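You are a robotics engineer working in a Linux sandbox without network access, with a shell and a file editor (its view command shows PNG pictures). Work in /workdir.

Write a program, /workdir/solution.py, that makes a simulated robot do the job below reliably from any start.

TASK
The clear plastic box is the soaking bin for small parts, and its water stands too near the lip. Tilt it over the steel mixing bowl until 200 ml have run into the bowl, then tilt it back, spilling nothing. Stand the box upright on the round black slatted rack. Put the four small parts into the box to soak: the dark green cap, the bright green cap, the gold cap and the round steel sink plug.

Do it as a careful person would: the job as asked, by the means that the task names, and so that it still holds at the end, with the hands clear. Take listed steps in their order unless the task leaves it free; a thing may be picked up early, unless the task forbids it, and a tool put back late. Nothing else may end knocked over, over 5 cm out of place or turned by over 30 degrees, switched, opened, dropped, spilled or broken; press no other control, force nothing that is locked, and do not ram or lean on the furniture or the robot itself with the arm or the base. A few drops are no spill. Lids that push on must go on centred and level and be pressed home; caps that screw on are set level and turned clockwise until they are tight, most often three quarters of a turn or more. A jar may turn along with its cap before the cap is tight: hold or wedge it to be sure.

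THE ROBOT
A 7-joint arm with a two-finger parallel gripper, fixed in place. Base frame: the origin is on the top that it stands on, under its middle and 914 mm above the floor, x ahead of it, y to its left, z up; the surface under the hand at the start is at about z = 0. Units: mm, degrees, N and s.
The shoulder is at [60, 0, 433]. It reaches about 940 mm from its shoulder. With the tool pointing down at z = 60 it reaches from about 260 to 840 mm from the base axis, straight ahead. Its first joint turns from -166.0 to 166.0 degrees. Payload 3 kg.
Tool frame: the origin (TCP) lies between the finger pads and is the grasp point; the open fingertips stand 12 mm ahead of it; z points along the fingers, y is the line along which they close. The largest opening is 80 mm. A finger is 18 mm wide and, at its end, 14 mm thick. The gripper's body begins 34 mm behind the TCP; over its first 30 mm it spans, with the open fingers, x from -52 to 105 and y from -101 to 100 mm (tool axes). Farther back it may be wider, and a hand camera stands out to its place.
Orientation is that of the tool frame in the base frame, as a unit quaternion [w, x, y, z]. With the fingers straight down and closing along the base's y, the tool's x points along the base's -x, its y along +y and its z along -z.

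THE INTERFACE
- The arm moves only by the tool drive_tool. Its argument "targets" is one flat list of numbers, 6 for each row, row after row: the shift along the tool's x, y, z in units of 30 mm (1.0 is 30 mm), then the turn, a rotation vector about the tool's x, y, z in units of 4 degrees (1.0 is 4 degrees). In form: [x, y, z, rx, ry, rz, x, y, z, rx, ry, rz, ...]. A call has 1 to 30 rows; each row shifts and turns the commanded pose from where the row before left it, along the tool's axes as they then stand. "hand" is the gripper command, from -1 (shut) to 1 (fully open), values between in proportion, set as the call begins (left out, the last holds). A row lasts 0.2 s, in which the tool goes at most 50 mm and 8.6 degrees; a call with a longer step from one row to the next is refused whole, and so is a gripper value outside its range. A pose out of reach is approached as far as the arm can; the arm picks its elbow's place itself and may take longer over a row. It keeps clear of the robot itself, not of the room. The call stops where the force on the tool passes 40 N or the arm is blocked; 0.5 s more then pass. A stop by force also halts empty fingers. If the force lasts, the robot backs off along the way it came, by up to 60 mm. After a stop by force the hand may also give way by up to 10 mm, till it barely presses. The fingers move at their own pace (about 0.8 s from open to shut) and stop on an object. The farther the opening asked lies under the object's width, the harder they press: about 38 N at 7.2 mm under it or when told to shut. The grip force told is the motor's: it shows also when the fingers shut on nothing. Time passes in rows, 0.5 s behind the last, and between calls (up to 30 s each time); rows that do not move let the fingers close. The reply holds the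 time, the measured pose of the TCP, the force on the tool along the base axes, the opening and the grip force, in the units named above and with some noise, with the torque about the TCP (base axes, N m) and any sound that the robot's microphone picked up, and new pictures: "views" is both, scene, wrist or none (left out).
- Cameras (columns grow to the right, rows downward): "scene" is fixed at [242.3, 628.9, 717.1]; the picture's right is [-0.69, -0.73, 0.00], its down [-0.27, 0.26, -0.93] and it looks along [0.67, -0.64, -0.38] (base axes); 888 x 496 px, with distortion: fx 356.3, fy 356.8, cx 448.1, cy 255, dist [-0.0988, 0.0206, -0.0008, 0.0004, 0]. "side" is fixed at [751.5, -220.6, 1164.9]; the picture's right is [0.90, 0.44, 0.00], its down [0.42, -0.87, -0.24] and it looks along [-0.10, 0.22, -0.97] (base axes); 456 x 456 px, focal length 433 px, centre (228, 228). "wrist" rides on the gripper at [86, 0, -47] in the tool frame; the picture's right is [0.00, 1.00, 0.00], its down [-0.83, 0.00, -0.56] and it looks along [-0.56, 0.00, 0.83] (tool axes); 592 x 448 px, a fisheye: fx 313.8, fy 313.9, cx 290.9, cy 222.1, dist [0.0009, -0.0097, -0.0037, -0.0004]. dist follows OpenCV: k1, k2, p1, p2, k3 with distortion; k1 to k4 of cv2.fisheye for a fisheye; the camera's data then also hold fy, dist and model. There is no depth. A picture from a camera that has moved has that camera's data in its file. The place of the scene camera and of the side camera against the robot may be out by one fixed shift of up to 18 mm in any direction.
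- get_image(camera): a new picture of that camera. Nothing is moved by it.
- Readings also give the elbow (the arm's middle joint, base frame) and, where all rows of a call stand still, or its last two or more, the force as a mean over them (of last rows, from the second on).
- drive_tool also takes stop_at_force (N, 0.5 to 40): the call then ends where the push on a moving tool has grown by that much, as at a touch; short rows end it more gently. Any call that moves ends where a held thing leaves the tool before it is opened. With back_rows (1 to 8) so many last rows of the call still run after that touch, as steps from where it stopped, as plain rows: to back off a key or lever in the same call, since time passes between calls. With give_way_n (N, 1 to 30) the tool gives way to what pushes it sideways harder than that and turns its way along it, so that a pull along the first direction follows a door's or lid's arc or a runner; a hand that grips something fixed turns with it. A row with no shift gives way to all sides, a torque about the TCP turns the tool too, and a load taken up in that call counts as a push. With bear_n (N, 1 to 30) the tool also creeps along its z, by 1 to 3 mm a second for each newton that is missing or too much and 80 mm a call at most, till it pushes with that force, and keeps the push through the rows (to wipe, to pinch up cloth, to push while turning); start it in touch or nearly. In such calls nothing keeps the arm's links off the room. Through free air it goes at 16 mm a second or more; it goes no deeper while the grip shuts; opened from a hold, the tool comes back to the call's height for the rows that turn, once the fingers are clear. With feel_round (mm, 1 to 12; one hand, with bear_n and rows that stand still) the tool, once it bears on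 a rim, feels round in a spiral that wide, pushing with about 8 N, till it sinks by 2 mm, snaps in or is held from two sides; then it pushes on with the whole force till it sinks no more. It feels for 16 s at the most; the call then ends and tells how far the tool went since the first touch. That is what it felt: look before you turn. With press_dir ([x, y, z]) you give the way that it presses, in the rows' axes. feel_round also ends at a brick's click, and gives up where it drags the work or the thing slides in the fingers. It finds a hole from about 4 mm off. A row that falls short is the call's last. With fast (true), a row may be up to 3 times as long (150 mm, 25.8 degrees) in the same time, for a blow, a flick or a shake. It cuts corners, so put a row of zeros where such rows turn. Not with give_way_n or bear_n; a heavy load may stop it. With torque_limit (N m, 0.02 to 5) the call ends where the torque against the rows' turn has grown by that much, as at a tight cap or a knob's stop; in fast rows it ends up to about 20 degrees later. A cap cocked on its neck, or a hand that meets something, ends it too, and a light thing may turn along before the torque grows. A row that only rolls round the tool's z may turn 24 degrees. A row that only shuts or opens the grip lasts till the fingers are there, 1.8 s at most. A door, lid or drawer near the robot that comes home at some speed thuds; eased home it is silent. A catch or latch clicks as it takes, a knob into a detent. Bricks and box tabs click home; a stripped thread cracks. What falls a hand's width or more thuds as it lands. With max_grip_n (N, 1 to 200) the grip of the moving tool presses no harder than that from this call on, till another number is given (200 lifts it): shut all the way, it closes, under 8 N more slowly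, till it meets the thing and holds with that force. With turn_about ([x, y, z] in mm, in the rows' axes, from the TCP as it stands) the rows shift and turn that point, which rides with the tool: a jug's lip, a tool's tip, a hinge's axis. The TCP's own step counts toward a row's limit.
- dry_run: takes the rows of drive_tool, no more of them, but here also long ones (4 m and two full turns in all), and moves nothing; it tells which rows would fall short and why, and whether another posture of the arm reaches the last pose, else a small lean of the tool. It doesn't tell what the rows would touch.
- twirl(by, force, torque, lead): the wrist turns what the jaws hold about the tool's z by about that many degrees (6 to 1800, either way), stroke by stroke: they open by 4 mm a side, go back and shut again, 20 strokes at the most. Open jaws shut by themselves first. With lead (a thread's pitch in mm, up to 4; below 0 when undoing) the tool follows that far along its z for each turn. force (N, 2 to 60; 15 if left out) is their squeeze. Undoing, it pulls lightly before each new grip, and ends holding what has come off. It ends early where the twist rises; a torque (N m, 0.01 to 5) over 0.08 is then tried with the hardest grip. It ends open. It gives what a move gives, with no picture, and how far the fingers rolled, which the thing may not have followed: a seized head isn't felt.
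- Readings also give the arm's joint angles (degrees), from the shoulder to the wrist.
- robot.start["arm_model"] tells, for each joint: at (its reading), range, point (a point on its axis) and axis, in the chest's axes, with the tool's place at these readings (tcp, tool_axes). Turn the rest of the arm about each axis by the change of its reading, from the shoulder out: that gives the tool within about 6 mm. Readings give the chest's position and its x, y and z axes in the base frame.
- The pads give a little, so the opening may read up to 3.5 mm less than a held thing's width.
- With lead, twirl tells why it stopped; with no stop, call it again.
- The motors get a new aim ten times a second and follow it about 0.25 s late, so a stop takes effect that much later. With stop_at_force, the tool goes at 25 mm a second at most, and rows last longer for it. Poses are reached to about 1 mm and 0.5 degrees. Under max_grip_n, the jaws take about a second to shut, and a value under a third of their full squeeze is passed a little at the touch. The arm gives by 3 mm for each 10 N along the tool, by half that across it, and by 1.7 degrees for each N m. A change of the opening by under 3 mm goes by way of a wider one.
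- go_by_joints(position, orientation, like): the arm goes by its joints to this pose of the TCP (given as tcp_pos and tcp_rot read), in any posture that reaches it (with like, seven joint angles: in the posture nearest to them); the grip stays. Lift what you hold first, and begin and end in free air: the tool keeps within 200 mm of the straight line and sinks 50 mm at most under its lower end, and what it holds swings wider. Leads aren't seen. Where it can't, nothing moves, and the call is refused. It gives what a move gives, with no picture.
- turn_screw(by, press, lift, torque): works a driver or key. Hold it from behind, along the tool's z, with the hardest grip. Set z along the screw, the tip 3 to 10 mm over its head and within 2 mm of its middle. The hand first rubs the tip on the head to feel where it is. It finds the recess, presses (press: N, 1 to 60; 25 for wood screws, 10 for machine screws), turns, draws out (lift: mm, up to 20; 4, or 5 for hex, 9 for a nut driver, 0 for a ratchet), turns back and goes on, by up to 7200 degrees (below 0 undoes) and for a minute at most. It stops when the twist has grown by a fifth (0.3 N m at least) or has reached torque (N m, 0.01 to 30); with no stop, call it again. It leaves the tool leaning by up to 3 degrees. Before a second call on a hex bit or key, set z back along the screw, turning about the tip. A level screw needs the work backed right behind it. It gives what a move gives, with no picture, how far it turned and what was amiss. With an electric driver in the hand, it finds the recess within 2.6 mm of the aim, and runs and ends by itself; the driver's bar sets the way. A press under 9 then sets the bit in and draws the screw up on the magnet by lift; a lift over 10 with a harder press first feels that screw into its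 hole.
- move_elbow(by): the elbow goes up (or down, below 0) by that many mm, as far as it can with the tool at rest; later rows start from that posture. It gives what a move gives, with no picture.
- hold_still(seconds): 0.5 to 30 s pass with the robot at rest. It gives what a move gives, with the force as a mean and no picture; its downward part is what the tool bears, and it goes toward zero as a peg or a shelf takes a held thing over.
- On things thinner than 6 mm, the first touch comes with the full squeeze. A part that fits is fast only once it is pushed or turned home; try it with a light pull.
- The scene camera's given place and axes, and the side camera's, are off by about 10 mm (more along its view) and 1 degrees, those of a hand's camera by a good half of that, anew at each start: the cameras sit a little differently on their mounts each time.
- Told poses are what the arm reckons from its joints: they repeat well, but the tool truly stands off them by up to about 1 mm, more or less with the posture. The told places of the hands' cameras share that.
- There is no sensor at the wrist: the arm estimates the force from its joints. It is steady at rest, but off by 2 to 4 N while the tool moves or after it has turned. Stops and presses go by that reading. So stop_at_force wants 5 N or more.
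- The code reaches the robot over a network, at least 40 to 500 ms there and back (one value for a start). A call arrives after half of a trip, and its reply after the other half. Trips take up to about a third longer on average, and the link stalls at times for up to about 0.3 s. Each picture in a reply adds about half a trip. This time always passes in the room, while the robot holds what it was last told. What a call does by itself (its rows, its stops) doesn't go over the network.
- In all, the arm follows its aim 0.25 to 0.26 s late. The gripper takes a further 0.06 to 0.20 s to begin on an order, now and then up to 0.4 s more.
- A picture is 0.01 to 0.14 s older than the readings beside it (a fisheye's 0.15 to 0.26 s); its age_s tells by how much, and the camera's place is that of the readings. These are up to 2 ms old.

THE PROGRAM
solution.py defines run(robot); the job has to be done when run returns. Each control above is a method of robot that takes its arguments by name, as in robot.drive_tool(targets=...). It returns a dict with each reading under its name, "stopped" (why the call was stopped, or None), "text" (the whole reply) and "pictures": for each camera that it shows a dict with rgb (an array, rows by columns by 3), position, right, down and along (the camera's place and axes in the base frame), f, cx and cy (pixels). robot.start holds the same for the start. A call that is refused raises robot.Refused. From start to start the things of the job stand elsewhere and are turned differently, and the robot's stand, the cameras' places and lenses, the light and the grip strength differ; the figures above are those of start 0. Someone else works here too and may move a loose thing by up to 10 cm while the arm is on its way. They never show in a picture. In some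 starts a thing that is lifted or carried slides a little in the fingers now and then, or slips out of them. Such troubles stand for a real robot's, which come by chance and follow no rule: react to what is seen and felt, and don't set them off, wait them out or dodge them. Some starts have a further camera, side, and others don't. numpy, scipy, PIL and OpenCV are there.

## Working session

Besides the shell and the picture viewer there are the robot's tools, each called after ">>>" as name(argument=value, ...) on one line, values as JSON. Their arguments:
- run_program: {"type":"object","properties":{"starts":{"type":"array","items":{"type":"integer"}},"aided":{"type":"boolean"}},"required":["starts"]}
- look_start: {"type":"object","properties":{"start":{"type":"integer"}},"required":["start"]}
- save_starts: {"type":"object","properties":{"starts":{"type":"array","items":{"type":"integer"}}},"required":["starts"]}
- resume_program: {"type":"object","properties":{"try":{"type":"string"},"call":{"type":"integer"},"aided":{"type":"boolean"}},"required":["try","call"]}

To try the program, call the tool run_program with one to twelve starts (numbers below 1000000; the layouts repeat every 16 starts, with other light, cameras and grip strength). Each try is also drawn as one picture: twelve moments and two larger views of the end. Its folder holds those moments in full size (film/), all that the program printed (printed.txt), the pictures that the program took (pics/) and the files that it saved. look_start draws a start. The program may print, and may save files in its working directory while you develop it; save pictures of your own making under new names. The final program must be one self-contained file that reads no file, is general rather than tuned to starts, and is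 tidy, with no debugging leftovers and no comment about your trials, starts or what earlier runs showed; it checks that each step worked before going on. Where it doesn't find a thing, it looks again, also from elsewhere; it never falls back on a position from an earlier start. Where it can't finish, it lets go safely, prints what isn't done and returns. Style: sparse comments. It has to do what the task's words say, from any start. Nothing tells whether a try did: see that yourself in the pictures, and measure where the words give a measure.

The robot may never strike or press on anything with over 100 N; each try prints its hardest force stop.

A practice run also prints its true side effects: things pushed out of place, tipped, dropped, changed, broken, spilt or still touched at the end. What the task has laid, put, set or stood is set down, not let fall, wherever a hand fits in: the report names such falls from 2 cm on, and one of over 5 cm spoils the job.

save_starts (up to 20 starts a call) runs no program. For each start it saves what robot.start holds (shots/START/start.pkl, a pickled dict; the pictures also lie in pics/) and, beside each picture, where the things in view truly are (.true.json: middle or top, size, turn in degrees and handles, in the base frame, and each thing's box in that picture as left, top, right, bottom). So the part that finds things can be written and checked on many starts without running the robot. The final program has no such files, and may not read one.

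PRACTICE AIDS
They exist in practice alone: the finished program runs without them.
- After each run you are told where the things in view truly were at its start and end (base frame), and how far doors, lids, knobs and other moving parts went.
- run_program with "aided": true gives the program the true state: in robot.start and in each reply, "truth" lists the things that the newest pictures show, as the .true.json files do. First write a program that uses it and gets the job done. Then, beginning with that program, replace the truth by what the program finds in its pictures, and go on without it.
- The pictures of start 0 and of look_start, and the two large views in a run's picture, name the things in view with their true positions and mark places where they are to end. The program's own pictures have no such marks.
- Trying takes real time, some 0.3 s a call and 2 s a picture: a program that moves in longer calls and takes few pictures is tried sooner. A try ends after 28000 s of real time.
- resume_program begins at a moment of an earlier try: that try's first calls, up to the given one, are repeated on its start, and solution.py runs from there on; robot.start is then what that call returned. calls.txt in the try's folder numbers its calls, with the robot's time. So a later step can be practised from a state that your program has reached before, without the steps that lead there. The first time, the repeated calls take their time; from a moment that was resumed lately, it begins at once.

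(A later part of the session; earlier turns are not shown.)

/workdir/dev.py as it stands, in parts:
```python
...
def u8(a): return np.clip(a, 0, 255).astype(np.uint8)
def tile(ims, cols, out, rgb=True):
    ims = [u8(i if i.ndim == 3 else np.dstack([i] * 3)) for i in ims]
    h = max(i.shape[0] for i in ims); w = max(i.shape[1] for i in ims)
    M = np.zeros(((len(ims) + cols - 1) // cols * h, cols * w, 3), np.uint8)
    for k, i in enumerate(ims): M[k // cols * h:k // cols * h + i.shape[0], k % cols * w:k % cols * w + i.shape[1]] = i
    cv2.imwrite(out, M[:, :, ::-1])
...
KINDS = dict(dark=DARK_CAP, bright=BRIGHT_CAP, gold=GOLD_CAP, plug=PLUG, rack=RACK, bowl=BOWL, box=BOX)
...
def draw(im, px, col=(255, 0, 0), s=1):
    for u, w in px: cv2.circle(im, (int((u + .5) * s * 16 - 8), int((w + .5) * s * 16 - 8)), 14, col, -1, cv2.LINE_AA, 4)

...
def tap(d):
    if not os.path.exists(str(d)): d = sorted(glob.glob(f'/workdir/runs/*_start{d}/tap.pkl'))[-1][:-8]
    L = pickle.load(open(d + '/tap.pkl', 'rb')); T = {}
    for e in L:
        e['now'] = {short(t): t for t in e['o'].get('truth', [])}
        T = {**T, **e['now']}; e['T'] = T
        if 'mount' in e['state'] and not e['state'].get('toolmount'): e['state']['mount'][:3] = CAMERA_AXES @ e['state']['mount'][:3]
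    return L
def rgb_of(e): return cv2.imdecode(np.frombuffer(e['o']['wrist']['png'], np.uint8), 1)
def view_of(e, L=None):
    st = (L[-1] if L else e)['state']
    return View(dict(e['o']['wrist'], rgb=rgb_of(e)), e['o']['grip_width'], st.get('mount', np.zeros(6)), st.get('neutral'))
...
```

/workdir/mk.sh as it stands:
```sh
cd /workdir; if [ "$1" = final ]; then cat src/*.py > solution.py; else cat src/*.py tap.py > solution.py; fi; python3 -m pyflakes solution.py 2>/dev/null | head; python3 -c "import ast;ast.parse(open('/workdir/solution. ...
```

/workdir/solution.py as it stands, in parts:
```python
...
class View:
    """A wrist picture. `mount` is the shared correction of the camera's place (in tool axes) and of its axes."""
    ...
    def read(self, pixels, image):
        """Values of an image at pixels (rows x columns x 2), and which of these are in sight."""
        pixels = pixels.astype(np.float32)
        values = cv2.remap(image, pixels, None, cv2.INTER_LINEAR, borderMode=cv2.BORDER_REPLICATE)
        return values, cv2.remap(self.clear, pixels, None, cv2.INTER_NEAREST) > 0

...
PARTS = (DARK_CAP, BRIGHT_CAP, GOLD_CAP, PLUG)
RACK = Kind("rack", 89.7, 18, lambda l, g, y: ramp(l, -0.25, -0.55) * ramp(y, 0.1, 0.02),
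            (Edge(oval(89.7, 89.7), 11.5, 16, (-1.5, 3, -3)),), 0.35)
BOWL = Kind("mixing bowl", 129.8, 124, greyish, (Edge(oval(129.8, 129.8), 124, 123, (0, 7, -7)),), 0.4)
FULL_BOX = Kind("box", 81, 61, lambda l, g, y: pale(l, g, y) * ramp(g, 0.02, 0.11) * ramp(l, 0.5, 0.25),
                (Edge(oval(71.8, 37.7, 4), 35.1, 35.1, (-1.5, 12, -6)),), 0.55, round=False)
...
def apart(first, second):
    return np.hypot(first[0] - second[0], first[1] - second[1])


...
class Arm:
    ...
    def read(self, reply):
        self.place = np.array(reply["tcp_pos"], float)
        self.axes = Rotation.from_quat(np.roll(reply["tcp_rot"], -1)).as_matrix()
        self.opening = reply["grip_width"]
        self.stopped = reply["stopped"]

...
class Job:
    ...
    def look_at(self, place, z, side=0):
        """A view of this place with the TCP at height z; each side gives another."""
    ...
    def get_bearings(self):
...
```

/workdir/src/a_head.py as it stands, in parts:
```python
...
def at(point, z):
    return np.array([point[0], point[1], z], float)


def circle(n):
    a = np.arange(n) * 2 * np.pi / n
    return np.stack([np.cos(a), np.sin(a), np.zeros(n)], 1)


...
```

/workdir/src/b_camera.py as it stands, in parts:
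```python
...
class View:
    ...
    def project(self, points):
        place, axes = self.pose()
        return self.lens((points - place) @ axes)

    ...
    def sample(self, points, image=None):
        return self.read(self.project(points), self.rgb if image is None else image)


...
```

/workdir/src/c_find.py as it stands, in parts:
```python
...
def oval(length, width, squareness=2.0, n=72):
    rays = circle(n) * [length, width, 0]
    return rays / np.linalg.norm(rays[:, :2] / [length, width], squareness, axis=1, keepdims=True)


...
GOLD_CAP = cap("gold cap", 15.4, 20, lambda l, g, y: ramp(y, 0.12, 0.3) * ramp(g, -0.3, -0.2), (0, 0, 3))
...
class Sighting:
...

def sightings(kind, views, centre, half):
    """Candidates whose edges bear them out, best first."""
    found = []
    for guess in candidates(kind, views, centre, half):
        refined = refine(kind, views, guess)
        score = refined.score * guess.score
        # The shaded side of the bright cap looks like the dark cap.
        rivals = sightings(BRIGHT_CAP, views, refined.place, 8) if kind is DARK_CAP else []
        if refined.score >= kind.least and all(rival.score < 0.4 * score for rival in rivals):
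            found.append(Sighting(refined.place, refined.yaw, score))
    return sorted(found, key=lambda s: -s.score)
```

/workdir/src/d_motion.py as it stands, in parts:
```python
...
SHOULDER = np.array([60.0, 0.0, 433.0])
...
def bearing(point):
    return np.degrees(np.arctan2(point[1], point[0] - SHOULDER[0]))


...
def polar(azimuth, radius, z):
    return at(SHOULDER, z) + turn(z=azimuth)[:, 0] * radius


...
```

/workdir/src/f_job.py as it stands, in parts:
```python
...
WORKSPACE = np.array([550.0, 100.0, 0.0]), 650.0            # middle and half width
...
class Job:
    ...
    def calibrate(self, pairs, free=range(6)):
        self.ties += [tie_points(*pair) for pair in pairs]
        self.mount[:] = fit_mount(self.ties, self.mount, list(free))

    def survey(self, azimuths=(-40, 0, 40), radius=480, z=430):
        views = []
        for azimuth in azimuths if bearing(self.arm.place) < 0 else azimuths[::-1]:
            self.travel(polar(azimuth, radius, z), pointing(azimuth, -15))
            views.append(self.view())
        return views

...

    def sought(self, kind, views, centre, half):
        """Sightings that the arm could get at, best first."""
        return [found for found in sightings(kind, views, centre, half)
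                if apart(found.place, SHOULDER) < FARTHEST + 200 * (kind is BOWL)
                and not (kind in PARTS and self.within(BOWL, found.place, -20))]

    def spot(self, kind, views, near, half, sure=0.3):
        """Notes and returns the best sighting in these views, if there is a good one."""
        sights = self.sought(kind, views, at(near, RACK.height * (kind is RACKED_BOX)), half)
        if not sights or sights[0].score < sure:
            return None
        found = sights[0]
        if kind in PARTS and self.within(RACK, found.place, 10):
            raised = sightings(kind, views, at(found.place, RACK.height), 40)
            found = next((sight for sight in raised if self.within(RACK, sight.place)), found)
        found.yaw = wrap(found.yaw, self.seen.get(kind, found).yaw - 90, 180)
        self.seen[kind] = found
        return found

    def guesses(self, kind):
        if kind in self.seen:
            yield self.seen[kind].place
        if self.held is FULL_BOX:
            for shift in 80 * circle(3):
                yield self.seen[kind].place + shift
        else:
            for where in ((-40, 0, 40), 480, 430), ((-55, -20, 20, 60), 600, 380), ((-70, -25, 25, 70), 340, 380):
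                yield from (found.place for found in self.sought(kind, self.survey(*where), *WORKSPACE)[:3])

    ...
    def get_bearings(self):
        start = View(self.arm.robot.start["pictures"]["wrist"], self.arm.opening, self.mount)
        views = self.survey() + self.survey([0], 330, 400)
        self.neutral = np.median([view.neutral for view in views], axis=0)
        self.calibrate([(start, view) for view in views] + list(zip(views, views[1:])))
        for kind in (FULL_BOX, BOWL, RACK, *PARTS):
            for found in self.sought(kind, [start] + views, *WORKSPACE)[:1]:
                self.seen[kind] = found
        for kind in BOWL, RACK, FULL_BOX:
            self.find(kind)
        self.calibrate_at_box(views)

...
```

View /workdir/v/m.png

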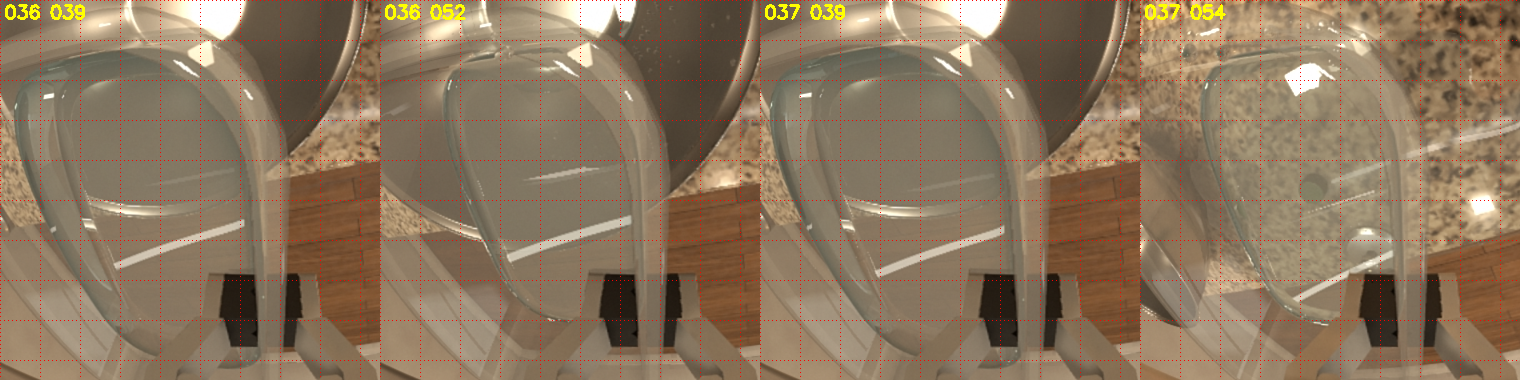

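```bash
cd /workdir && python3 - <<'E'
def edit(p,pairs):
    s=open(p).read()
    for a,b in pairs:
        assert s.count(a)==1,(s.count(a),a); s=s.replace(a,b)
    open(p,'w').write(s)
edit('src/c_find.py',[('def sightings(kind, views, centre, half):','def sightings(kind, views, centre, half, slack=0.0):'),
 ('if refined.score >= kind.least and all(','if refined.score >= (1 - slack) * kind.least and all(')])
edit('src/f_job.py',[('def sought(self, kind, views, centre, half):','def sought(self, kind, views, centre, half, slack=0.0):'),
 ('for found in sightings(kind, views, centre, half)\n','for found in sightings(kind, views, centre, half, slack)\n'),
 ('''    def spot(self, kind''','''    def glimpsed(self, kind, views):
        """Sightings from afar, where edges are fainter; a closer look has to bear them out."""
        return self.sought(kind, views, *WORKSPACE, slack=0.2)

    def spot(self, kind'''),
 ('self.sought(kind, self.survey(*where), *WORKSPACE)[:3]','self.glimpsed(kind, self.survey(*where))[:3]'),
 ('self.sought(kind, [start] + views, *WORKSPACE)[:1]','self.glimpsed(kind, [start] + views)[:1]')])
E
sh mk.sh final; awk 'length>120' solution.py; diff solution.py final_034.py
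cat > first2.py <<'E'
from dev import *
from multiprocessing import Pool
class R: start=dict(tcp_pos=[0,0,0],tcp_rot=[0,0,1,0],grip_width=80,stopped=None)
def go(d):
    L=tap(d); j=Job(R); neutral=L[-1]['state']['neutral']
    mk=lambda e: View(dict(e['o']['wrist'], rgb=rgb_of(e)), e['o']['grip_width'], j.mount)
    start=mk(L[0]); views=[mk(e) for e in L if e['tag']=='get_bearings/survey'][:4]
    j.calibrate([(start,v) for v in views]+list(zip(views,views[1:]))); T=L[12]['T']; out=d[-3:]
    for n in ('box','bowl','rack','dark','bright','gold','plug'):
        k=KINDS[n]; g=j.glimpsed(k,[start]+views)
        if g: j.seen[k]=g[0]
        out+=' %s %s'%(n,'NONE' if not g else ('ok' if apart(g[0].place,T[n]['centre'])<15 else 'WRONG')+' %.2f/%.2f'%(g[0].score,g[1].score if len(g)>1 else 0))
    return out
if __name__=='__main__':
    with Pool(2) as P:
        for o in P.map(go,sys.argv[1:]): print(o)
E
python3 first2.py runs/030_* runs/03[123]_*
```

```text
360c360
< def sightings(kind, views, centre, half, slack=0.0):
---
> def sightings(kind, views, centre, half):
368c368
<         if refined.score >= (1 - slack) * kind.least and all(rival.score < 0.4 * score for rival in rivals):
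---
>         if refined.score >= kind.least and all(rival.score < 0.4 * score for rival in rivals):
736c736
<     def sought(self, kind, views, centre, half, slack=0.0):
---
>     def sought(self, kind, views, centre, half):
738c738
<         return [found for found in sightings(kind, views, centre, half, slack)
---
>         return [found for found in sightings(kind, views, centre, half)
742,745d741
<     def glimpsed(self, kind, views):
<         """Sightings from afar, where edges are fainter; a closer look has to bear them out."""
<         return self.sought(kind, views, *WORKSPACE, slack=0.2)
< 
767c763
<                 yield from (found.place for found in self.glimpsed(kind, self.survey(*where))[:3])
---
>                 yield from (found.place for found in self.sought(kind, self.survey(*where), *WORKSPACE)[:3])
822c818
<             for found in self.glimpsed(kind, [start] + views)[:1]:
---
>             for found in self.sought(kind, [start] + views, *WORKSPACE)[:1]:
208 box ok 0.43/0.00 bowl ok 0.55/0.22 rack ok 0.61/0.00 dark ok 0.57/0.00 bright ok 0.68/0.04 gold ok 0.71/0.18 plug ok 0.34/0.16
209 box ok 0.49/0.00 bowl ok 0.48/0.00 rack ok 0.58/0.00 dark ok 0.59/0.00 bright ok 0.65/0.00 gold ok 0.69/0.39 plug ok 0.48/0.10
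210 box ok 0.60/0.00 bowl ok 0.69/0.00 rack ok 0.62/0.00 dark ok 0.62/0.00 bright ok 0.67/0.06 gold ok 0.71/0.20 plug ok 0.62/0.08
211 box ok 0.51/0.00 bowl ok 0.56/0.00 rack ok 0.59/0.00 dark ok 0.58/0.00 bright ok 0.55/0.05 gold ok 0.59/0.21 plug ok 0.56/0.07
212 box ok 0.51/0.00 bowl ok 0.52/0.31 rack ok 0.58/0.00 dark ok 0.47/0.02 bright ok 0.66/0.00 gold ok 0.77/0.19 plug ok 0.43/0.24
213 box ok 0.42/0.00 bowl ok 0.50/0.00 rack ok 0.60/0.00 dark ok 0.54/0.03 bright ok 0.65/0.00 gold ok 0.50/0.10 plug ok 0.49/0.10
214 box ok 0.48/0.00 bowl ok 0.57/0.33 rack ok 0.54/0.00 dark ok 0.41/0.00 bright ok 0.66/0.00 gold ok 0.76/0.21 plug ok 0.50/0.29
215 box ok 0.44/0.00 bowl ok 0.54/0.00 rack ok 0.34/0.00 dark ok 0.60/0.03 bright ok 0.67/0.04 gold ok 0.49/0.10 plug ok 0.65/0.12
217 box ok 0.51/0.00 bowl ok 0.56/0.25 rack NONE dark ok 0.57/0.03 bright ok 0.70/0.00 gold ok 0.69/0.18 plug ok 0.60/0.13
218 box ok 0.54/0.00 bowl ok 0.66/0.00 rack ok 0.60/0.00 dark ok 0.51/0.04 bright ok 0.63/0.00 gold ok 0.56/0.17 plug ok 0.66/0.00
219 box ok 0.44/0.00 bowl ok 0.53/0.00 rack ok 0.55/0.00 dark ok 0.49/0.03 bright ok 0.55/0.00 gold ok 0.65/0.16 plug ok 0.59/0.11
220 box ok 0.46/0.00 bowl ok 0.63/0.00 rack ok 0.62/0.00 dark ok 0.55/0.00 bright ok 0.63/0.04 gold ok 0.61/0.27 plug ok 0.45/0.17
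224 box ok 0.44/0.00 bowl ok 0.55/0.15 rack ok 0.60/0.00 dark ok 0.58/0.00 bright ok 0.67/0.04 gold ok 0.60/0.13 plug ok 0.40/0.10
225 box ok 0.51/0.00 bowl ok 0.43/0.00 rack ok 0.61/0.00 dark ok 0.61/0.00 bright ok 0.67/0.04 gold ok 0.70/0.57 plug ok 0.47/0.00
226 box ok 0.46/0.00 bowl ok 0.60/0.00 rack ok 0.59/0.00 dark ok 0.51/0.00 bright ok 0.59/0.04 gold ok 0.67/0.40 plug ok 0.64/0.17
231 box ok 0.45/0.00 bowl ok 0.45/0.17 rack ok 0.56/0.00 dark ok 0.55/0.00 bright ok 0.61/0.04 gold ok 0.43/0.10 plug ok 0.64/0.12
233 box ok 0.49/0.00 bowl ok 0.57/0.22 rack ok 0.60/0.00 dark ok 0.56/0.06 bright ok 0.67/0.04 gold ok 0.55/0.11 plug ok 0.54/0.09
234 box ok 0.43/0.00 bowl ok 0.58/0.23 rack ok 0.60/0.00 dark ok 0.54/0.00 bright ok 0.67/0.00 gold ok 0.69/0.47 plug ok 0.54/0.15
227 box ok 0.51/0.00 bowl ok 0.65/0.00 rack ok 0.59/0.00 dark ok 0.61/0.00 bright ok 0.66/0.05 gold ok 0.55/0.40 plug ok 0.47/0.12
228 box ok 0.49/0.00 bowl ok 0.47/0.27 rack ok 0.56/0.00 dark ok 0.46/0.00 bright ok 0.65/0.00 gold ok 0.60/0.10 plug ok 0.50/0.07
229 box ok 0.45/0.00 bowl ok 0.56/0.16 rack ok 0.58/0.00 dark ok 0.58/0.00 bright ok 0.63/0.05 gold ok 0.53/0.10 plug ok 0.55/0.08
230 box ok 0.49/0.00 bowl ok 0.49/0.25 rack ok 0.55/0.00 dark ok 0.46/0.00 bright ok 0.66/0.00 gold ok 0.55/0.15 plug ok 0.55/0.14
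233 box ok 0.48/0.00 bowl ok 0.57/0.00 rack ok 0.60/0.00 dark ok 0.55/0.06 bright ok 0.66/0.04 gold ok 0.55/0.10 plug ok 0.54/0.09
247 box ok 0.37/0.00 bowl ok 0.58/0.00 rack ok 0.57/0.00 dark ok 0.56/0.00 bright ok 0.62/0.05 gold ok 0.52/0.10 plug ok 0.59/0.16
233 box ok 0.49/0.00 bowl ok 0.57/0.00 rack ok 0.60/0.00 dark ok 0.55/0.06 bright ok 0.66/0.00 gold ok 0.55/0.11 plug ok 0.54/0.09
235 box ok 0.47/0.00 bowl ok 0.56/0.00 rack ok 0.56/0.00 dark ok 0.56/0.00 bright ok 0.61/0.00 gold ok 0.61/0.45 plug ok 0.57/0.14
236 box ok 0.39/0.00 bowl ok 0.56/0.00 rack ok 0.61/0.00 dark ok 0.57/0.00 bright ok 0.62/0.05 gold ok 0.71/0.31 plug ok 0.52/0.15
237 box ok 0.52/0.00 bowl ok 0.61/0.00 rack ok 0.57/0.00 dark ok 0.55/0.03 bright ok 0.63/0.03 gold ok 0.67/0.15 plug ok 0.43/0.15
238 box ok 0.49/0.00 bowl ok 0.45/0.00 rack ok 0.57/0.00 dark ok 0.51/0.00 bright ok 0.63/0.00 gold ok 0.66/0.15 plug ok 0.48/0.07
239 box ok 0.45/0.00 bowl ok 0.59/0.27 rack ok 0.59/0.00 dark ok 0.43/0.00 bright ok 0.68/0.00 gold ok 0.63/0.10 plug ok 0.57/0.16
```

```bash
cd /workdir && cat > gold2.py <<'E'
from dev import *
class R: start=dict(tcp_pos=[0,0,0],tcp_rot=[0,0,1,0],grip_width=80,stopped=None)
ims=[]
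for d in sys.argv[1:]:
    L=tap(d); j=Job(R)
    mk=lambda e: View(dict(e['o']['wrist'], rgb=rgb_of(e)), e['o']['grip_width'], j.mount)
    start=mk(L[0]); views=[mk(e) for e in L if e['tag']=='get_bearings/survey'][:4]
    j.calibrate([(start,v) for v in views]+list(zip(views,views[1:]))); V=[start]+views
    g=j.glimpsed(GOLD_CAP,V); print(d[-3:],[(s.place[:2].round().tolist(),round(s.score,2)) for s in g])
    s=g[1]; seen=[v for v in V if v.sample(s.place+GOLD_CAP.edges[0].ring[None])[1].mean()>0.3]
    for v in seen[:2]:
        im=u8(v.rgb).copy(); px=v.project(s.place+oval(15.4,15.4,2,12)+[0,0,10]); c=px.mean(0).astype(int)
        im=cv2.copyMakeBorder(im,80,80,80,80,0)[c[1]:c[1]+160,c[0]:c[0]+160]; im=cv2.resize(im,None,fx=2,fy=2); draw(im,px-c+80,(0,0,255),2)
        cv2.putText(im,'%s n=%d'%(d[-3:],len(seen)),(4,18),0,.6,(255,0,0),2); ims.append(im)
tile(ims,4,'v/m.png')
E
python3 gold2.py runs/031_start225 runs/031_start226 runs/031_start234 runs/033_start235 runs/030_start209 runs/032_start227
```

```text
225 [([312.0, 327.0], np.float64(0.7)), ([90.0, -261.0], np.float64(0.57)), ([274.0, -147.0], np.float64(0.13))]Traceback (most recent call last):
  File "/workdir/gold2.py", line 13, in <module>
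    im=cv2.copyMakeBorder(im,80,80,80,80,0)[c[1]:c[1]+160,c[0]:c[0]+160]; im=cv2.resize(im,None,fx=2,fy=2); draw(im,px-c+80,(0,0,255),2)
                                                                             ~~~~~~~~~~^^^^^^^^^^^^^^^^^^^
cv2.error: OpenCV(4.12.0) /io/opencv/modules/imgproc/src/resize.cpp:4208: error: (-215:Assertion failed) !ssize.empty() in function 'resize'
```

View /workdir/v/m.png

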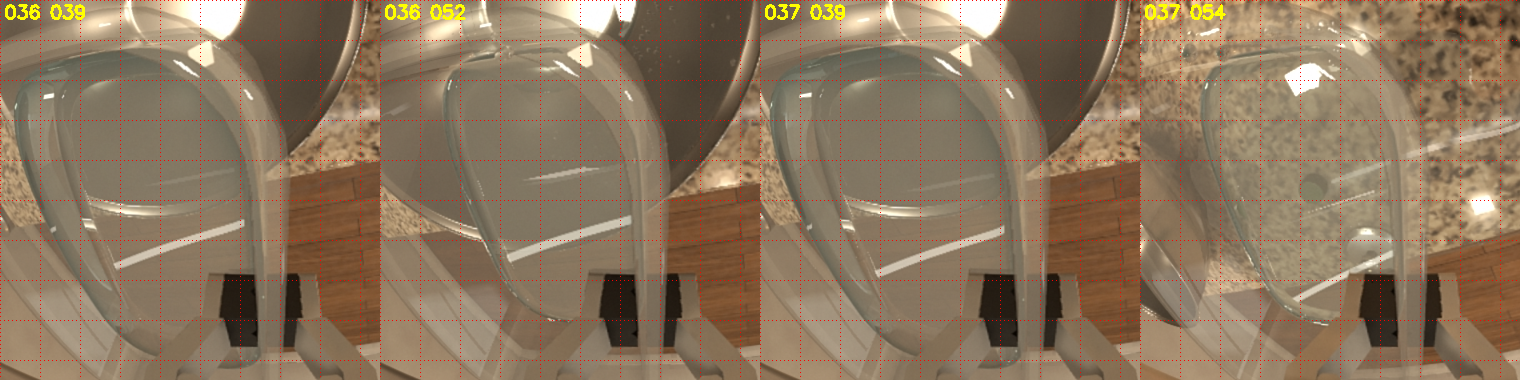

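```bash
cd /workdir && python3 - <<'E'
s=open('gold2.py').read()
a=s.index('        im=cv2.copyMakeBorder'); b=s.index('        cv2.putText')
s=s[:a]+"        draw(im,px,(0,0,255)); im=cv2.resize(im,None,fx=.65,fy=.65,interpolation=cv2.INTER_AREA)\n"+s[b:]
s=s.replace("[1].mean()>0.3]","[1].mean()>0.05]")
open('gold2.py','w').write(s)
E
python3 gold2.py runs/031_start225 runs/031_start226 runs/031_start234 runs/033_start235 runs/030_start209 runs/032_start227
```

```text
225 [([312.0, 327.0], np.float64(0.7)), ([90.0, -261.0], np.float64(0.57)), ([274.0, -147.0], np.float64(0.13))]
226 [([347.0, 361.0], np.float64(0.67)), ([130.0, -192.0], np.float64(0.4)), ([134.0, -236.0], np.float64(0.34))]
234 [([312.0, 327.0], np.float64(0.69)), ([88.0, -255.0], np.float64(0.47)), ([813.0, -225.0], np.float64(0.08))]
235 [([347.0, 361.0], np.float64(0.61)), ([128.0, -236.0], np.float64(0.45)), ([126.0, -193.0], np.float64(0.43)), ([-101.0, -434.0], np.float64(0.23))]
209 [([311.0, 325.0], np.float64(0.69)), ([90.0, -271.0], np.float64(0.39))]
227 [([349.0, 362.0], np.float64(0.55)), ([122.0, -191.0], np.float64(0.4)), ([133.0, -239.0], np.float64(0.34)), ([211.0, -564.0], np.float64(0.18))]
```

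View /workdir/v/m.png

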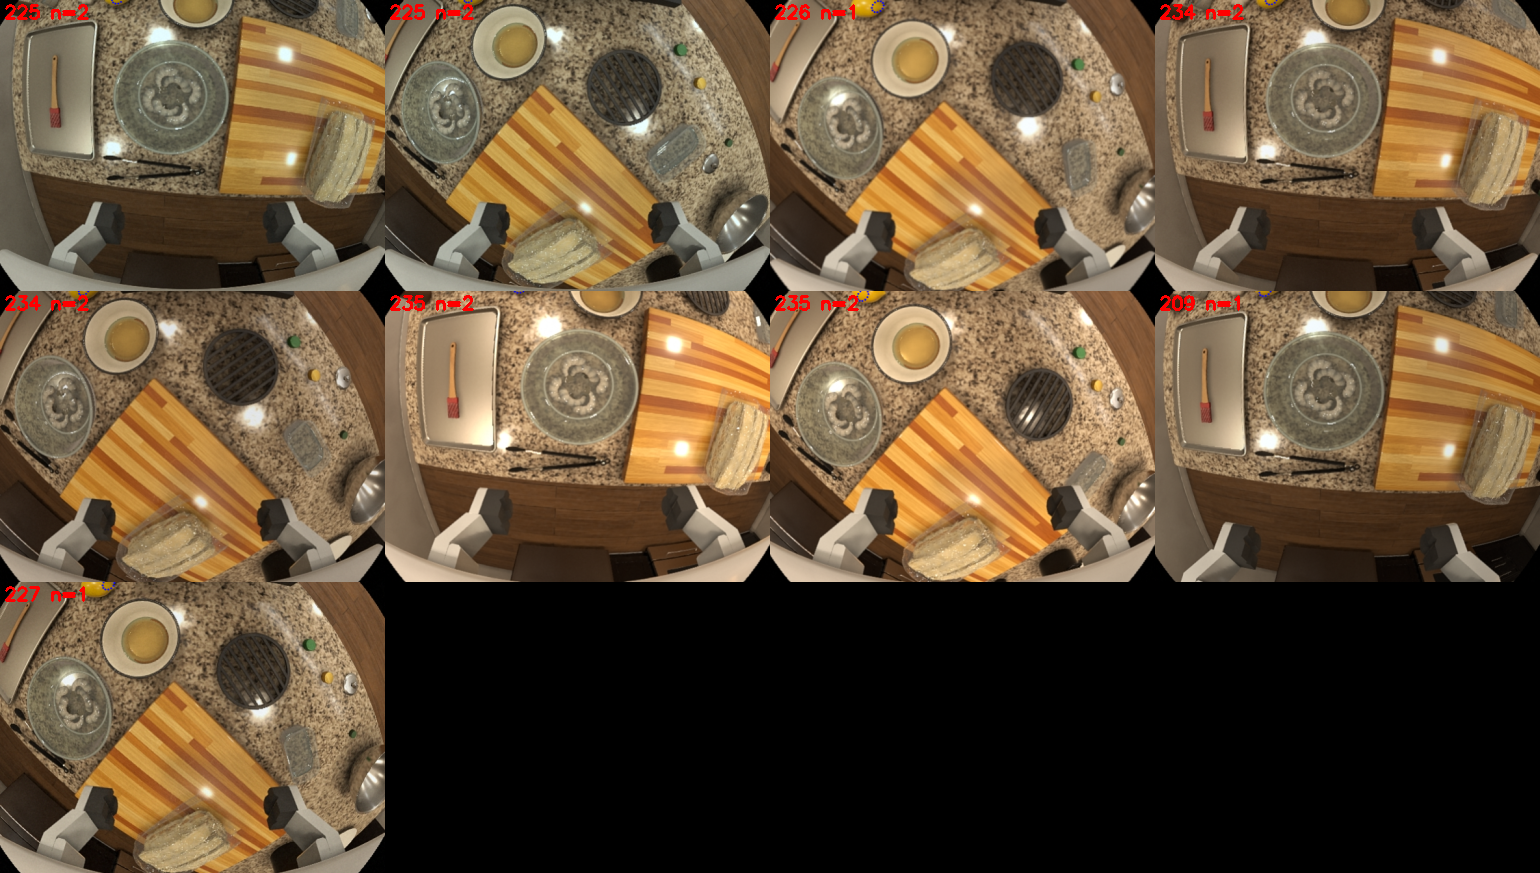

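```bash
cd /workdir && sh mk.sh && cat >> solution.py <<'E'
def _body(self):
    self.get_bearings()
    guesses = self.glimpsed(GOLD_CAP, self.survey() + self.survey([0], 330, 400))
    print([(g.place[:2].round().tolist(), round(float(g.score), 2)) for g in guesses])
    for guess in guesses[:3]:
        views = [self.look_at(guess.place, 260, side) for side in range(3)]
        for use in [0], [1], [2], [0, 1], [1, 2]:
            print(use, [(g.place[:2].round().tolist(), round(float(g.score), 2)) for g in self.sought(GOLD_CAP, [views[i] for i in use], guess.place, 170)][:2], end=' ')
        print()
Job.run = _body
E
```

```text
(no output)
```

>>> run_program(starts=[225,235], aided=true)

```text
start 225: the program ran to its end; ended at 114 s after 44 calls; force stops 0; side effects: none; picture: runs/038_start225/film.png
truly, at the start (base frame, mm): food box middle [488.0, 259.0, 30.0], turned -49.0 degrees; steel mixing bowl middle [735.0, 576.0, 63.0], turned -128.0 degrees; trivet middle [341.0, 119.0, 9.0], turned -145.0 degrees; green bottle cap middle [474.0, 474.0, 8.0], turned -135.0 degrees; plug middle [544.0, 422.0, 14.0], turned -153.0 degrees; lid middle [311.0, 325.0, 10.0], turned -135.0 degrees; lid middle [233.0, 262.0, 9.0], turned -135.0 degrees
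truly, at the end (base frame, mm): food box middle [488.0, 259.0, 30.0], turned -49.0 degrees; steel mixing bowl middle [735.0, 576.0, 63.0], turned -128.0 degrees; trivet middle [341.0, 119.0, 9.0], turned -145.0 degrees; green bottle cap middle [474.0, 474.0, 8.0], turned -135.0 degrees; plug middle [544.0, 422.0, 14.0], turned -153.0 degrees; lid middle [311.0, 325.0, 10.0], turned -135.0 degrees; lid middle [233.0, 262.0, 9.0], turned -135.0 degrees; white enamel bowl middle [240.0, -134.0, 39.0], turned -135.0 degrees; peeled shrimp middle [370.0, -291.0, 19.0]; peeled shrimp middle [335.0, -299.0, 13.0]; glass bowl middle [382.0, -325.0, 41.0], turned -135.0 degrees; peeled shrimp middle [409.0, -280.0, 13.0]; peeled shrimp middle [391.0, -361.0, 19.0]; peeled shrimp middle [355.0, -371.0, 13.0]; peeled shrimp middle [432.0, -349.0, 13.0]; lemon middle [92.0, -247.0, 29.0], turned -105.0 degrees
[([312.0, 326.0], 0.69), ([89.0, -262.0], 0.61), ([274.0, -149.0], 0.09)]
[0] [([312.0, 327.0], 0.38)] [1] [([311.0, 327.0], 0.78)] [2] [([312.0, 327.0], 0.58)] [0, 1] [([311.0, 327.0], 0.57)] [1, 2] [([311.0, 327.0], 0.66)] 
[0] [([99.0, -223.0], 0.31), ([95.0, -273.0], 0.27)] [1] [([100.0, -264.0], 0.34), ([94.0, -219.0], 0.27)] [2] [([85.0, -270.0], 0.28), ([93.0, -220.0], 0.25)] [0, 1] [([95.0, -220.0], 0.24), ([89.0, -275.0], 0.19)] [1, 2] [([101.0, -263.0], 0.28), ([94.0, -219.0], 0.25)] 
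[0] [([93.0, -225.0], 0.29), ([353.0, -68.0], 0.13)] [1] [([372.0, -88.0], 0.13), ([357.0, -52.0], 0.1)] [2] [([351.0, -68.0], 0.18), ([265.0, -108.0], 0.15)] [0, 1] [([93.0, -225.0], 0.33), ([350.0, -64.0], 0.09)] [1, 2] [([89.0, -226.0], 0.37), ([270.0, -151.0], 0.09)]

start 235: the program ran to its end; ended at 104 s after 44 calls; force stops 0; side effects: none; picture: runs/038_start235/film.png
truly, at the start (base frame, mm): food box middle [609.0, 374.0, 30.0], turned -36.0 degrees; steel mixing bowl middle [702.0, 626.0, 63.0], turned -125.0 degrees; trivet middle [409.0, 193.0, 9.0], turned -29.0 degrees; green bottle cap middle [509.0, 509.0, 8.0], turned -135.0 degrees; plug middle [377.0, 457.0, 14.0], turned -111.0 degrees; lid middle [346.0, 361.0, 10.0], turned -135.0 degrees; lid middle [269.0, 297.0, 9.0], turned -135.0 degrees
truly, at the end (base frame, mm): food box middle [609.0, 374.0, 30.0], turned -36.0 degrees; steel mixing bowl middle [702.0, 626.0, 63.0], turned -125.0 degrees; trivet middle [409.0, 193.0, 9.0], turned -29.0 degrees; green bottle cap middle [509.0, 509.0, 8.0], turned -135.0 degrees; plug middle [377.0, 457.0, 14.0], turned -111.0 degrees; lid middle [346.0, 361.0, 10.0], turned -135.0 degrees; lid middle [269.0, 297.0, 9.0], turned -135.0 degrees; lemon middle [127.0, -212.0, 29.0], turned -105.0 degrees; garlic bulb middle [49.0, -276.0, 26.0], turned -135.0 degrees; salt shaker middle [-49.0, -361.0, 44.0], turned -135.0 degrees; peeled shrimp middle [371.0, -264.0, 13.0]; white enamel bowl middle [276.0, -99.0, 39.0], turned -135.0 degrees; peeled shrimp middle [390.0, -335.0, 13.0]; baking tray middle [177.0, -530.0, 9.0], turned -45.0 degrees; pastry brush middle [177.0, -530.0, 10.0], turned -45.0 degrees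; glass bowl middle [417.0, -290.0, 41.0], turned -135.0 degrees
[([346.0, 361.0], 0.66), ([126.0, -236.0], 0.45), ([126.0, -192.0], 0.43), ([211.0, -563.0], 0.18)]
[0] [([346.0, 361.0], 0.33)] [1] [([346.0, 361.0], 0.74)] [2] [([346.0, 361.0], 0.51)] [0, 1] [([346.0, 361.0], 0.53)] [1, 2] [([346.0, 361.0], 0.6)] 
[0] [([129.0, -235.0], 0.29), ([133.0, -186.0], 0.25)] [1] [([128.0, -227.0], 0.34), ([131.0, -182.0], 0.25)] [2] [([120.0, -235.0], 0.31), ([118.0, -190.0], 0.26)] [0, 1] [([129.0, -231.0], 0.21), ([130.0, -183.0], 0.18)] [1, 2] [([134.0, -226.0], 0.27), ([281.0, -74.0], 0.24)] 
[0] [([128.0, -235.0], 0.29), ([132.0, -187.0], 0.28)] [1] [([130.0, -226.0], 0.34), ([128.0, -182.0], 0.23)] [2] [([119.0, -235.0], 0.3), ([118.0, -190.0], 0.26)] [0, 1] [([129.0, -230.0], 0.19), ([129.0, -183.0], 0.18)] [1, 2] [([133.0, -225.0], 0.26), ([267.0, -69.0], 0.22)]
```

```bash
cd /workdir && sh mk.sh && cat >> solution.py <<'E'
def _body(self):
    self.get_bearings()
    views = self.survey() + self.survey((-55, -20, 20, 60), 600, 380) + self.survey((-70, -25, 25, 70), 340, 380)
    places = []
    for kind in (*PARTS, BOWL, RACK, FULL_BOX):
        for group in views[:3], views[3:7], views[7:]:
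            for guess in self.glimpsed(kind, group)[:3]:
                if all(apart(guess.place, p) > 70 for p in places) and apart(guess.place, self.seen[kind].place) > 40:
                    places.append(guess.place); print(kind.name[:6], guess.place[:2].round().tolist(), round(float(guess.score), 2), end='; ')
    for place in sorted(places, key=bearing)[:14]:
        for side in range(2):
            self.look_at(place, 260, side)
Job.run = _body
E
```

```text
(no output)
```

>>> run_program(starts=[212,214,227,231], aided=true)

```text
start 212: the program ran to its end; ended at 233 s after 92 calls; force stops 0; side effects: none; picture: runs/039_start212/film.png
truly, at the start (base frame, mm): food box middle [607.0, -184.0, 30.0], turned -98.0 degrees; steel mixing bowl middle [878.0, -116.0, 63.0], turned -89.0 degrees; trivet middle [356.0, -157.0, 9.0], turned -89.0 degrees; green bottle cap middle [620.0, 0.0, 8.0], turned 180.0 degrees; plug middle [362.0, 101.0, 14.0], turned -12.0 degrees; lid middle [400.0, 10.0, 10.0], turned 180.0 degrees; lid middle [300.0, 20.0, 9.0], turned 180.0 degrees
truly, at the end (base frame, mm): food box middle [607.0, -184.0, 30.0], turned -98.0 degrees; steel mixing bowl middle [878.0, -116.0, 63.0], turned -89.0 degrees; trivet middle [356.0, -157.0, 9.0], turned -89.0 degrees; green bottle cap middle [620.0, 0.0, 8.0], turned 180.0 degrees; plug middle [362.0, 101.0, 14.0], turned -12.0 degrees; lid middle [400.0, 10.0, 10.0], turned 180.0 degrees; lid middle [300.0, 20.0, 9.0], turned 180.0 degrees
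dark g [241.0, -194.0] 0.02; bright [615.0, -2.0] 0.06; gold c [137.0, -299.0] 0.19; gold c [137.0, -387.0] 0.14; gold c [137.0, -505.0] 0.09; gold c [755.0, -419.0] 0.18; sink p [288.0, -2.0] 0.2; sink p [218.0, -342.0] 0.28; sink p [601.0, -142.0] 0.1; mixing [15.0, -461.0] 0.34; mixing [58.0, -529.0] 0.21; mixing [383.0, 767.0] 0.26; mixing [905.0, -194.0] 0.15;

start 214: the program ran to its end; ended at 236 s after 84 calls; force stops 0; side effects: none; picture: runs/039_start214/film.png
truly, at the start (base frame, mm): food box middle [630.0, -128.0, 30.0], turned -48.0 degrees; steel mixing bowl middle [884.0, -95.0, 63.0], turned -5.0 degrees; trivet middle [310.0, -170.0, 9.0], turned 88.0 degrees; green bottle cap middle [620.0, 0.0, 8.0], turned 180.0 degrees; plug middle [484.0, 77.0, 14.0], turned 27.0 degrees; lid middle [400.0, 10.0, 10.0], turned 180.0 degrees; lid middle [300.0, 20.0, 9.0], turned 180.0 degrees
truly, at the end (base frame, mm): food box middle [630.0, -128.0, 30.0], turned -48.0 degrees; steel mixing bowl middle [884.0, -95.0, 63.0], turned -5.0 degrees; trivet middle [310.0, -170.0, 9.0], turned 88.0 degrees; green bottle cap middle [620.0, 0.0, 8.0], turned 180.0 degrees; plug middle [484.0, 77.0, 14.0], turned 27.0 degrees; lid middle [400.0, 10.0, 10.0], turned 180.0 degrees; lid middle [300.0, 20.0, 9.0], turned 180.0 degrees
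dark g [421.0, -451.0] 0.07; bright [624.0, -2.0] 0.06; gold c [139.0, -299.0] 0.2; gold c [139.0, -388.0] 0.14; gold c [139.0, -505.0] 0.09; gold c [756.0, -418.0] 0.18; sink p [202.0, -212.0] 0.29; sink p [220.0, -340.0] 0.29; sink p [591.0, -87.0] 0.12; mixing [16.0, -463.0] 0.34; mixing [71.0, -554.0] 0.22;

start 227: the program ran to its end; ended at 240 s after 88 calls; force stops 0; side effects: none; picture: runs/039_start227/film.png
truly, at the start (base frame, mm): food box middle [551.0, 289.0, 30.0], turned 25.0 degrees; steel mixing bowl middle [639.0, 624.0, 63.0], turned 45.0 degrees; trivet middle [347.0, 149.0, 9.0], turned 37.0 degrees; green bottle cap middle [509.0, 509.0, 8.0], turned -135.0 degrees; plug middle [357.0, 466.0, 14.0], turned 78.0 degrees; lid middle [346.0, 361.0, 10.0], turned -135.0 degrees; lid middle [269.0, 297.0, 9.0], turned -135.0 degrees
truly, at the end (base frame, mm): food box middle [551.0, 289.0, 30.0], turned 25.0 degrees; steel mixing bowl middle [639.0, 624.0, 63.0], turned 45.0 degrees; trivet middle [347.0, 149.0, 9.0], turned 37.0 degrees; green bottle cap middle [509.0, 509.0, 8.0], turned -135.0 degrees; plug middle [357.0, 466.0, 14.0], turned 78.0 degrees; lid middle [346.0, 361.0, 10.0], turned -135.0 degrees; lid middle [269.0, 297.0, 9.0], turned -135.0 degrees
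dark g [341.0, -244.0] 0.02; bright [510.0, 507.0] 0.04; gold c [210.0, -563.0] 0.19; gold c [835.0, -210.0] 0.09; gold c [131.0, -189.0] 0.34; sink p [488.0, 377.0] 0.13; sink p [512.0, 270.0] 0.1; sink p [411.0, 108.0] 0.21; sink p [268.0, -389.0] 0.13; sink p [302.0, 365.0] 0.12; sink p [-101.0, -179.0] 0.11; mixing [415.0, -287.0] 0.2;

start 231: the program ran to its end; ended at 202 s after 76 calls; force stops 0; side effects: none; picture: runs/039_start231/film.png
truly, at the start (base frame, mm): food box middle [742.0, -203.0, 30.0], turned -180.0 degrees; steel mixing bowl middle [970.0, -100.0, 63.0], turned 180.0 degrees; trivet middle [266.0, -52.0, 9.0], turned -13.0 degrees; green bottle cap middle [770.0, 0.0, 8.0], turned 180.0 degrees; plug middle [606.0, 91.0, 14.0], turned -80.0 degrees; lid middle [550.0, 10.0, 10.0], turned 180.0 degrees; lid middle [450.0, 20.0, 9.0], turned 180.0 degrees
truly, at the end (base frame, mm): food box middle [742.0, -203.0, 30.0], turned -180.0 degrees; steel mixing bowl middle [970.0, -100.0, 63.0], turned 180.0 degrees; trivet middle [266.0, -52.0, 9.0], turned -13.0 degrees; green bottle cap middle [770.0, 0.0, 8.0], turned 180.0 degrees; plug middle [606.0, 91.0, 14.0], turned -80.0 degrees; lid middle [550.0, 10.0, 10.0], turned 180.0 degrees; lid middle [450.0, 20.0, 9.0], turned 180.0 degrees
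gold c [295.0, -298.0] 0.13; gold c [292.0, -484.0] 0.09; gold c [10.0, -226.0] 0.36; sink p [701.0, -198.0] 0.1; sink p [209.0, -497.0] 0.08; sink p [385.0, -148.0] 0.24; sink p [248.0, -368.0] 0.19; sink p [-98.0, -335.0] 0.11; mixing [370.0, 769.0] 0.19;
```

```bash
cd /workdir && sh mk.sh final; cat > alike.py <<'E'
from dev import *
from multiprocessing import Pool
class R: start=dict(tcp_pos=[0,0,0],tcp_rot=[0,0,1,0],grip_width=80,stopped=None)
NAMES=('dark','bright','gold','plug','bowl','rack','box')
def go(d):
    L=tap(d); j=Job(R); T={}
    for e in L: T.update(e['now'])
    j.seen[BOWL]=Sighting(at(T['bowl']['centre'],0))
    E=[e for e in L if e['tag']=='look_at' and 'wrist' in e['o']]; out=[]
    k=3 if '038' in d else 2
    for i in range(0,len(E),k):
        V=[view_of(e,L) for e in E[i:i+2]]; c=at(E[i]['o']['tcp_pos'],0); c=polar(bearing(c),apart(c,SHOULDER)+10,0)
        for n in NAMES:
            kind=KINDS[n]
            for use,sure in ((V[:1],0.3),(V[1:],0.3),(V,0.08+0.3*kind.least)):
                for s in j.sought(kind,use,c,170):
                    true=apart(s.place,T[n]['centre'])<20
                    out.append((n,d[-3:],len(use),true,s.score,s.score>=sure,s.place[:2].round().astype(int).tolist(),E[i]['n']))
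    return out
if __name__=='__main__':
    with Pool(2) as P: O=sum(P.map(go,sorted(glob.glob('runs/03[89]_*'))),[])
    for n in NAMES:
        for u in 1,2:
            t=[o[4] for o in O if o[0]==n and o[2]==u and o[3]]; f=sorted([o for o in O if o[0]==n and o[2]==u and not o[3]],key=lambda o:-o[4])
            print(n,u,'true',len(t),np.percentile(t,[0,10,50]).round(2) if t else '','false accepted',sum(o[5] for o in f),[(o[1],o[7],o[6],round(float(o[4]),2)) for o in f[:7] if o[4]>.08])
E
time python3 alike.py
```

```text
dark 1 true 0  false accepted 0 []
dark 2 true 0  false accepted 0 []
bright 1 true 0  false accepted 0 []
bright 2 true 0  false accepted 0 []
gold 1 true 0  false accepted 0 []
gold 2 true 0  false accepted 0 []
plug 1 true 0  false accepted 0 []
plug 2 true 0  false accepted 0 []
bowl 1 true 0  false accepted 0 []
bowl 2 true 0  false accepted 0 []
rack 1 true 0  false accepted 0 []
rack 2 true 0  false accepted 0 []
box 1 true 0  false accepted 0 []
box 2 true 0  false accepted 0 []
real	0m0.839s
user	0m0.616s
sys	0m0.241s
```

```bash
cd /workdir && python3 - <<'E'
from dev import *
L=tap('runs/039_start212'); print([e['tag'] for e in L[-6:]])
E
sed -i "s/e\['tag'\]=='look_at'/e['tag']=='_body\/look_at'/" alike.py; python3 - <<'E'
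s=open('/workdir/alike.py').read()
s=s.replace("e['tag']=='_body/look_at'","e['tag'].endswith('look_at') and 'get_bearings' not in e['tag']")
open('/workdir/alike.py','w').write(s)
E
time python3 alike.py
```

```text
['_body/look_at/travel/swing', '_body/look_at', '_body/look_at/travel/swing', '_body/look_at', '_body/look_at/travel/swing', '_body/look_at']
dark 1 true 17 [0.37 0.47 0.56] false accepted 0 [('235', 28, [349, 362], 0.18), ('227', 86, [349, 362], 0.14), ('235', 34, [126, -509], 0.12), ('225', 28, [314, 327], 0.11)]
dark 2 true 9 [0.45 0.47 0.55] false accepted 0 []
bright 1 true 10 [0.58 0.6  0.66] false accepted 0 []
bright 2 true 5 [0.6  0.62 0.66] false accepted 0 []
gold 1 true 17 [0.31 0.36 0.66] false accepted 7 [('227', 54, [123, -225], 0.37), ('225', 34, [100, -264], 0.34), ('235', 34, [128, -227], 0.34), ('235', 40, [130, -226], 0.34), ('227', 50, [131, -227], 0.32), ('225', 34, [99, -223], 0.31), ('231', 46, [-19, -252], 0.3)]
gold 2 true 10 [0.31 0.43 0.57] false accepted 28 [('227', 54, [123, -225], 0.37), ('225', 34, [99, -223], 0.25), ('227', 50, [133, -227], 0.21), ('227', 54, [135, -213], 0.21), ('235', 34, [129, -231], 0.21), ('212', 66, [143, -300], 0.2), ('227', 50, [128, -185], 0.2)]
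plug 1 true 14 [0.36 0.36 0.4 ] false accepted 0 [('235', 28, [472, 366], 0.2), ('225', 28, [451, 335], 0.19), ('231', 62, [363, -186], 0.18), ('225', 28, [323, 304], 0.18), ('214', 78, [613, -256], 0.17), ('212', 82, [430, -2], 0.17), ('235', 34, [47, -270], 0.17)]
plug 2 true 7 [0.31 0.31 0.38] false accepted 2 [('214', 78, [613, -256], 0.17), ('227', 42, [-294, -156], 0.15), ('227', 78, [656, 290], 0.14), ('227', 82, [657, 384], 0.14), ('227', 42, [-294, -156], 0.14), ('227', 50, [44, -275], 0.12), ('231', 46, [-111, -228], 0.11)]
bowl 1 true 3 [0.36 0.42 0.66] false accepted 0 [('227', 58, [361, -307], 0.28), ('231', 54, [140, -453], 0.26), ('212', 42, [-55, -488], 0.25), ('227', 62, [380, -320], 0.25), ('231', 62, [133, -419], 0.22), ('212', 62, [21, -418], 0.22), ('214', 62, [52, -432], 0.21)]
bowl 2 true 1 [0.71 0.71 0.71] false accepted 1 [('214', 66, [75, -442], 0.21)]
rack 1 true 21 [0.33 0.42 0.54] false accepted 0 []
rack 2 true 12 [0.37 0.45 0.55] false accepted 0 []
box 1 true 20 [0.4  0.42 0.53] false accepted 2 [('214', 58, [81, -490], 0.4), ('212', 58, [81, -493], 0.39)]
box 2 true 11 [0.38 0.42 0.55] false accepted 0 []
real	1m35.521s
user	3m3.188s
sys	0m0.471s
```

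```bash
cd /workdir && cat > alone.py <<'E'
from dev import *
from multiprocessing import Pool
class R: start=dict(tcp_pos=[0,0,0],tcp_rot=[0,0,1,0],grip_width=80,stopped=None)
def feats(views,place):
    out=[]
    for f in (1.8,2.1,2.5):
        ring=place+f*15.4*circle(36)+[0,0,10]; r=[]
        for v in views:
            val,clear=v.sample(ring[None],v.soft); col=GOLD_CAP.colour(*val[0].T)*clear[0]
            if clear.mean()>0.8: r.append(col.sum()/clear.sum())
        out+= [max(r),np.mean(r)] if r else [9,9]
    return out
def go(d):
    L=tap(d); j=Job(R); out=[]; T0={}
    for e in L[:12]: T0.update(e['now'])
    if 'gold' not in T0: return out
    def add(tag,V,c,half,truth):
        for s in j.sought(GOLD_CAP,V,c,half,0.2):
            if s.score>0.1: out.append((tag,d[-3:],apart(s.place,truth)<20,s.score,feats(V,s.place),s.place[:2].round().astype(int).tolist()))
    sv=[e for e in L if e['tag'].endswith('survey') and 'wrist' in e['o']]
    add('survey',[view_of(e,L) for e in [L[0]]+sv[:4]],*WORKSPACE,T0['gold']['centre'])
    if '039' in d:
        for g in sv[4:7],sv[7:11],sv[11:15]: add('survey',[view_of(e,L) for e in g],*WORKSPACE,T0['gold']['centre'])
    if d[5:8] in('038','039'):
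        E=[e for e in L if e['tag']=='_body/look_at']; k=3 if '038' in d else 2
        for i in range(0,len(E),k):
            V=[view_of(e,L) for e in E[i:i+2]]; c=at(E[i]['o']['tcp_pos'],0)
            for u in V[:1],V[1:],V: add('close',u,c,170,T0['gold']['centre'])
    else:
        for e in L:
            if e['tag']=='soak/find/look_at' and apart(e['T']['gold']['centre'],e['o']['tcp_pos'])<80 and e['T']['gold']['centre'][2]<15:
                add('close',[view_of(e,L)],at(e['o']['tcp_pos'],0),170,e['T']['gold']['centre'])
    return out
if __name__=='__main__':
    with Pool(2) as P: O=sum(P.map(go,sorted(glob.glob('runs/03[012389]_*'))),[])
    pickle.dump(O,open('alone.pkl','wb'))
    for tag in 'survey','close':
        for true in True,False:
            o=[x for x in O if x[0]==tag and x[2]==true]; F=np.array([x[4] for x in o]); cut=F[:,2]==9
            print(tag,true,len(o),'cut off',cut.sum(),'score',np.percentile([x[3] for x in o],[0,10,50,100]))
            print(np.percentile(F[(F<9).all(1)],[0,10,50,90,100],axis=0).T)
E
time python3 alone.py
```

```text
survey True 46 cut off 0 score [0.43 0.52 0.62 0.77]
[[0.   0.   0.   0.   0.11]
 [0.   0.   0.   0.   0.04]
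 [0.   0.   0.   0.   0.  ]
 [0.   0.   0.   0.   0.  ]
 [0.   0.   0.   0.   0.  ]
 [0.   0.   0.   0.   0.  ]]
survey False 72 cut off 22 score [0.1  0.11 0.18 0.56]
[[0.08 0.1  0.45 0.58 0.72]
 [0.08 0.1  0.45 0.57 0.61]
 [0.07 0.08 0.49 0.56 0.66]
 [0.07 0.08 0.38 0.54 0.56]
 [0.05 0.05 0.36 0.57 0.63]
 [0.05 0.05 0.32 0.53 0.57]]
close True 60 cut off 0 score [0.24 0.33 0.38 0.78]
[[0. 0. 0. 0. 0.]
 [0. 0. 0. 0. 0.]
 [0. 0. 0. 0. 0.]
 [0. 0. 0. 0. 0.]
 [0. 0. 0. 0. 0.]
 [0. 0. 0. 0. 0.]]
close False 152 cut off 18 score [0.1  0.11 0.14 0.36]
[[0.08 0.18 0.43 0.59 0.65]
 [0.08 0.18 0.43 0.58 0.65]
 [0.07 0.16 0.4  0.52 0.6 ]
 [0.07 0.16 0.39 0.51 0.6 ]
 [0.04 0.21 0.33 0.52 0.67]
 [0.04 0.2  0.33 0.52 0.67]]
real	0m53.633s
user	1m16.072s
sys	0m7.808s
```

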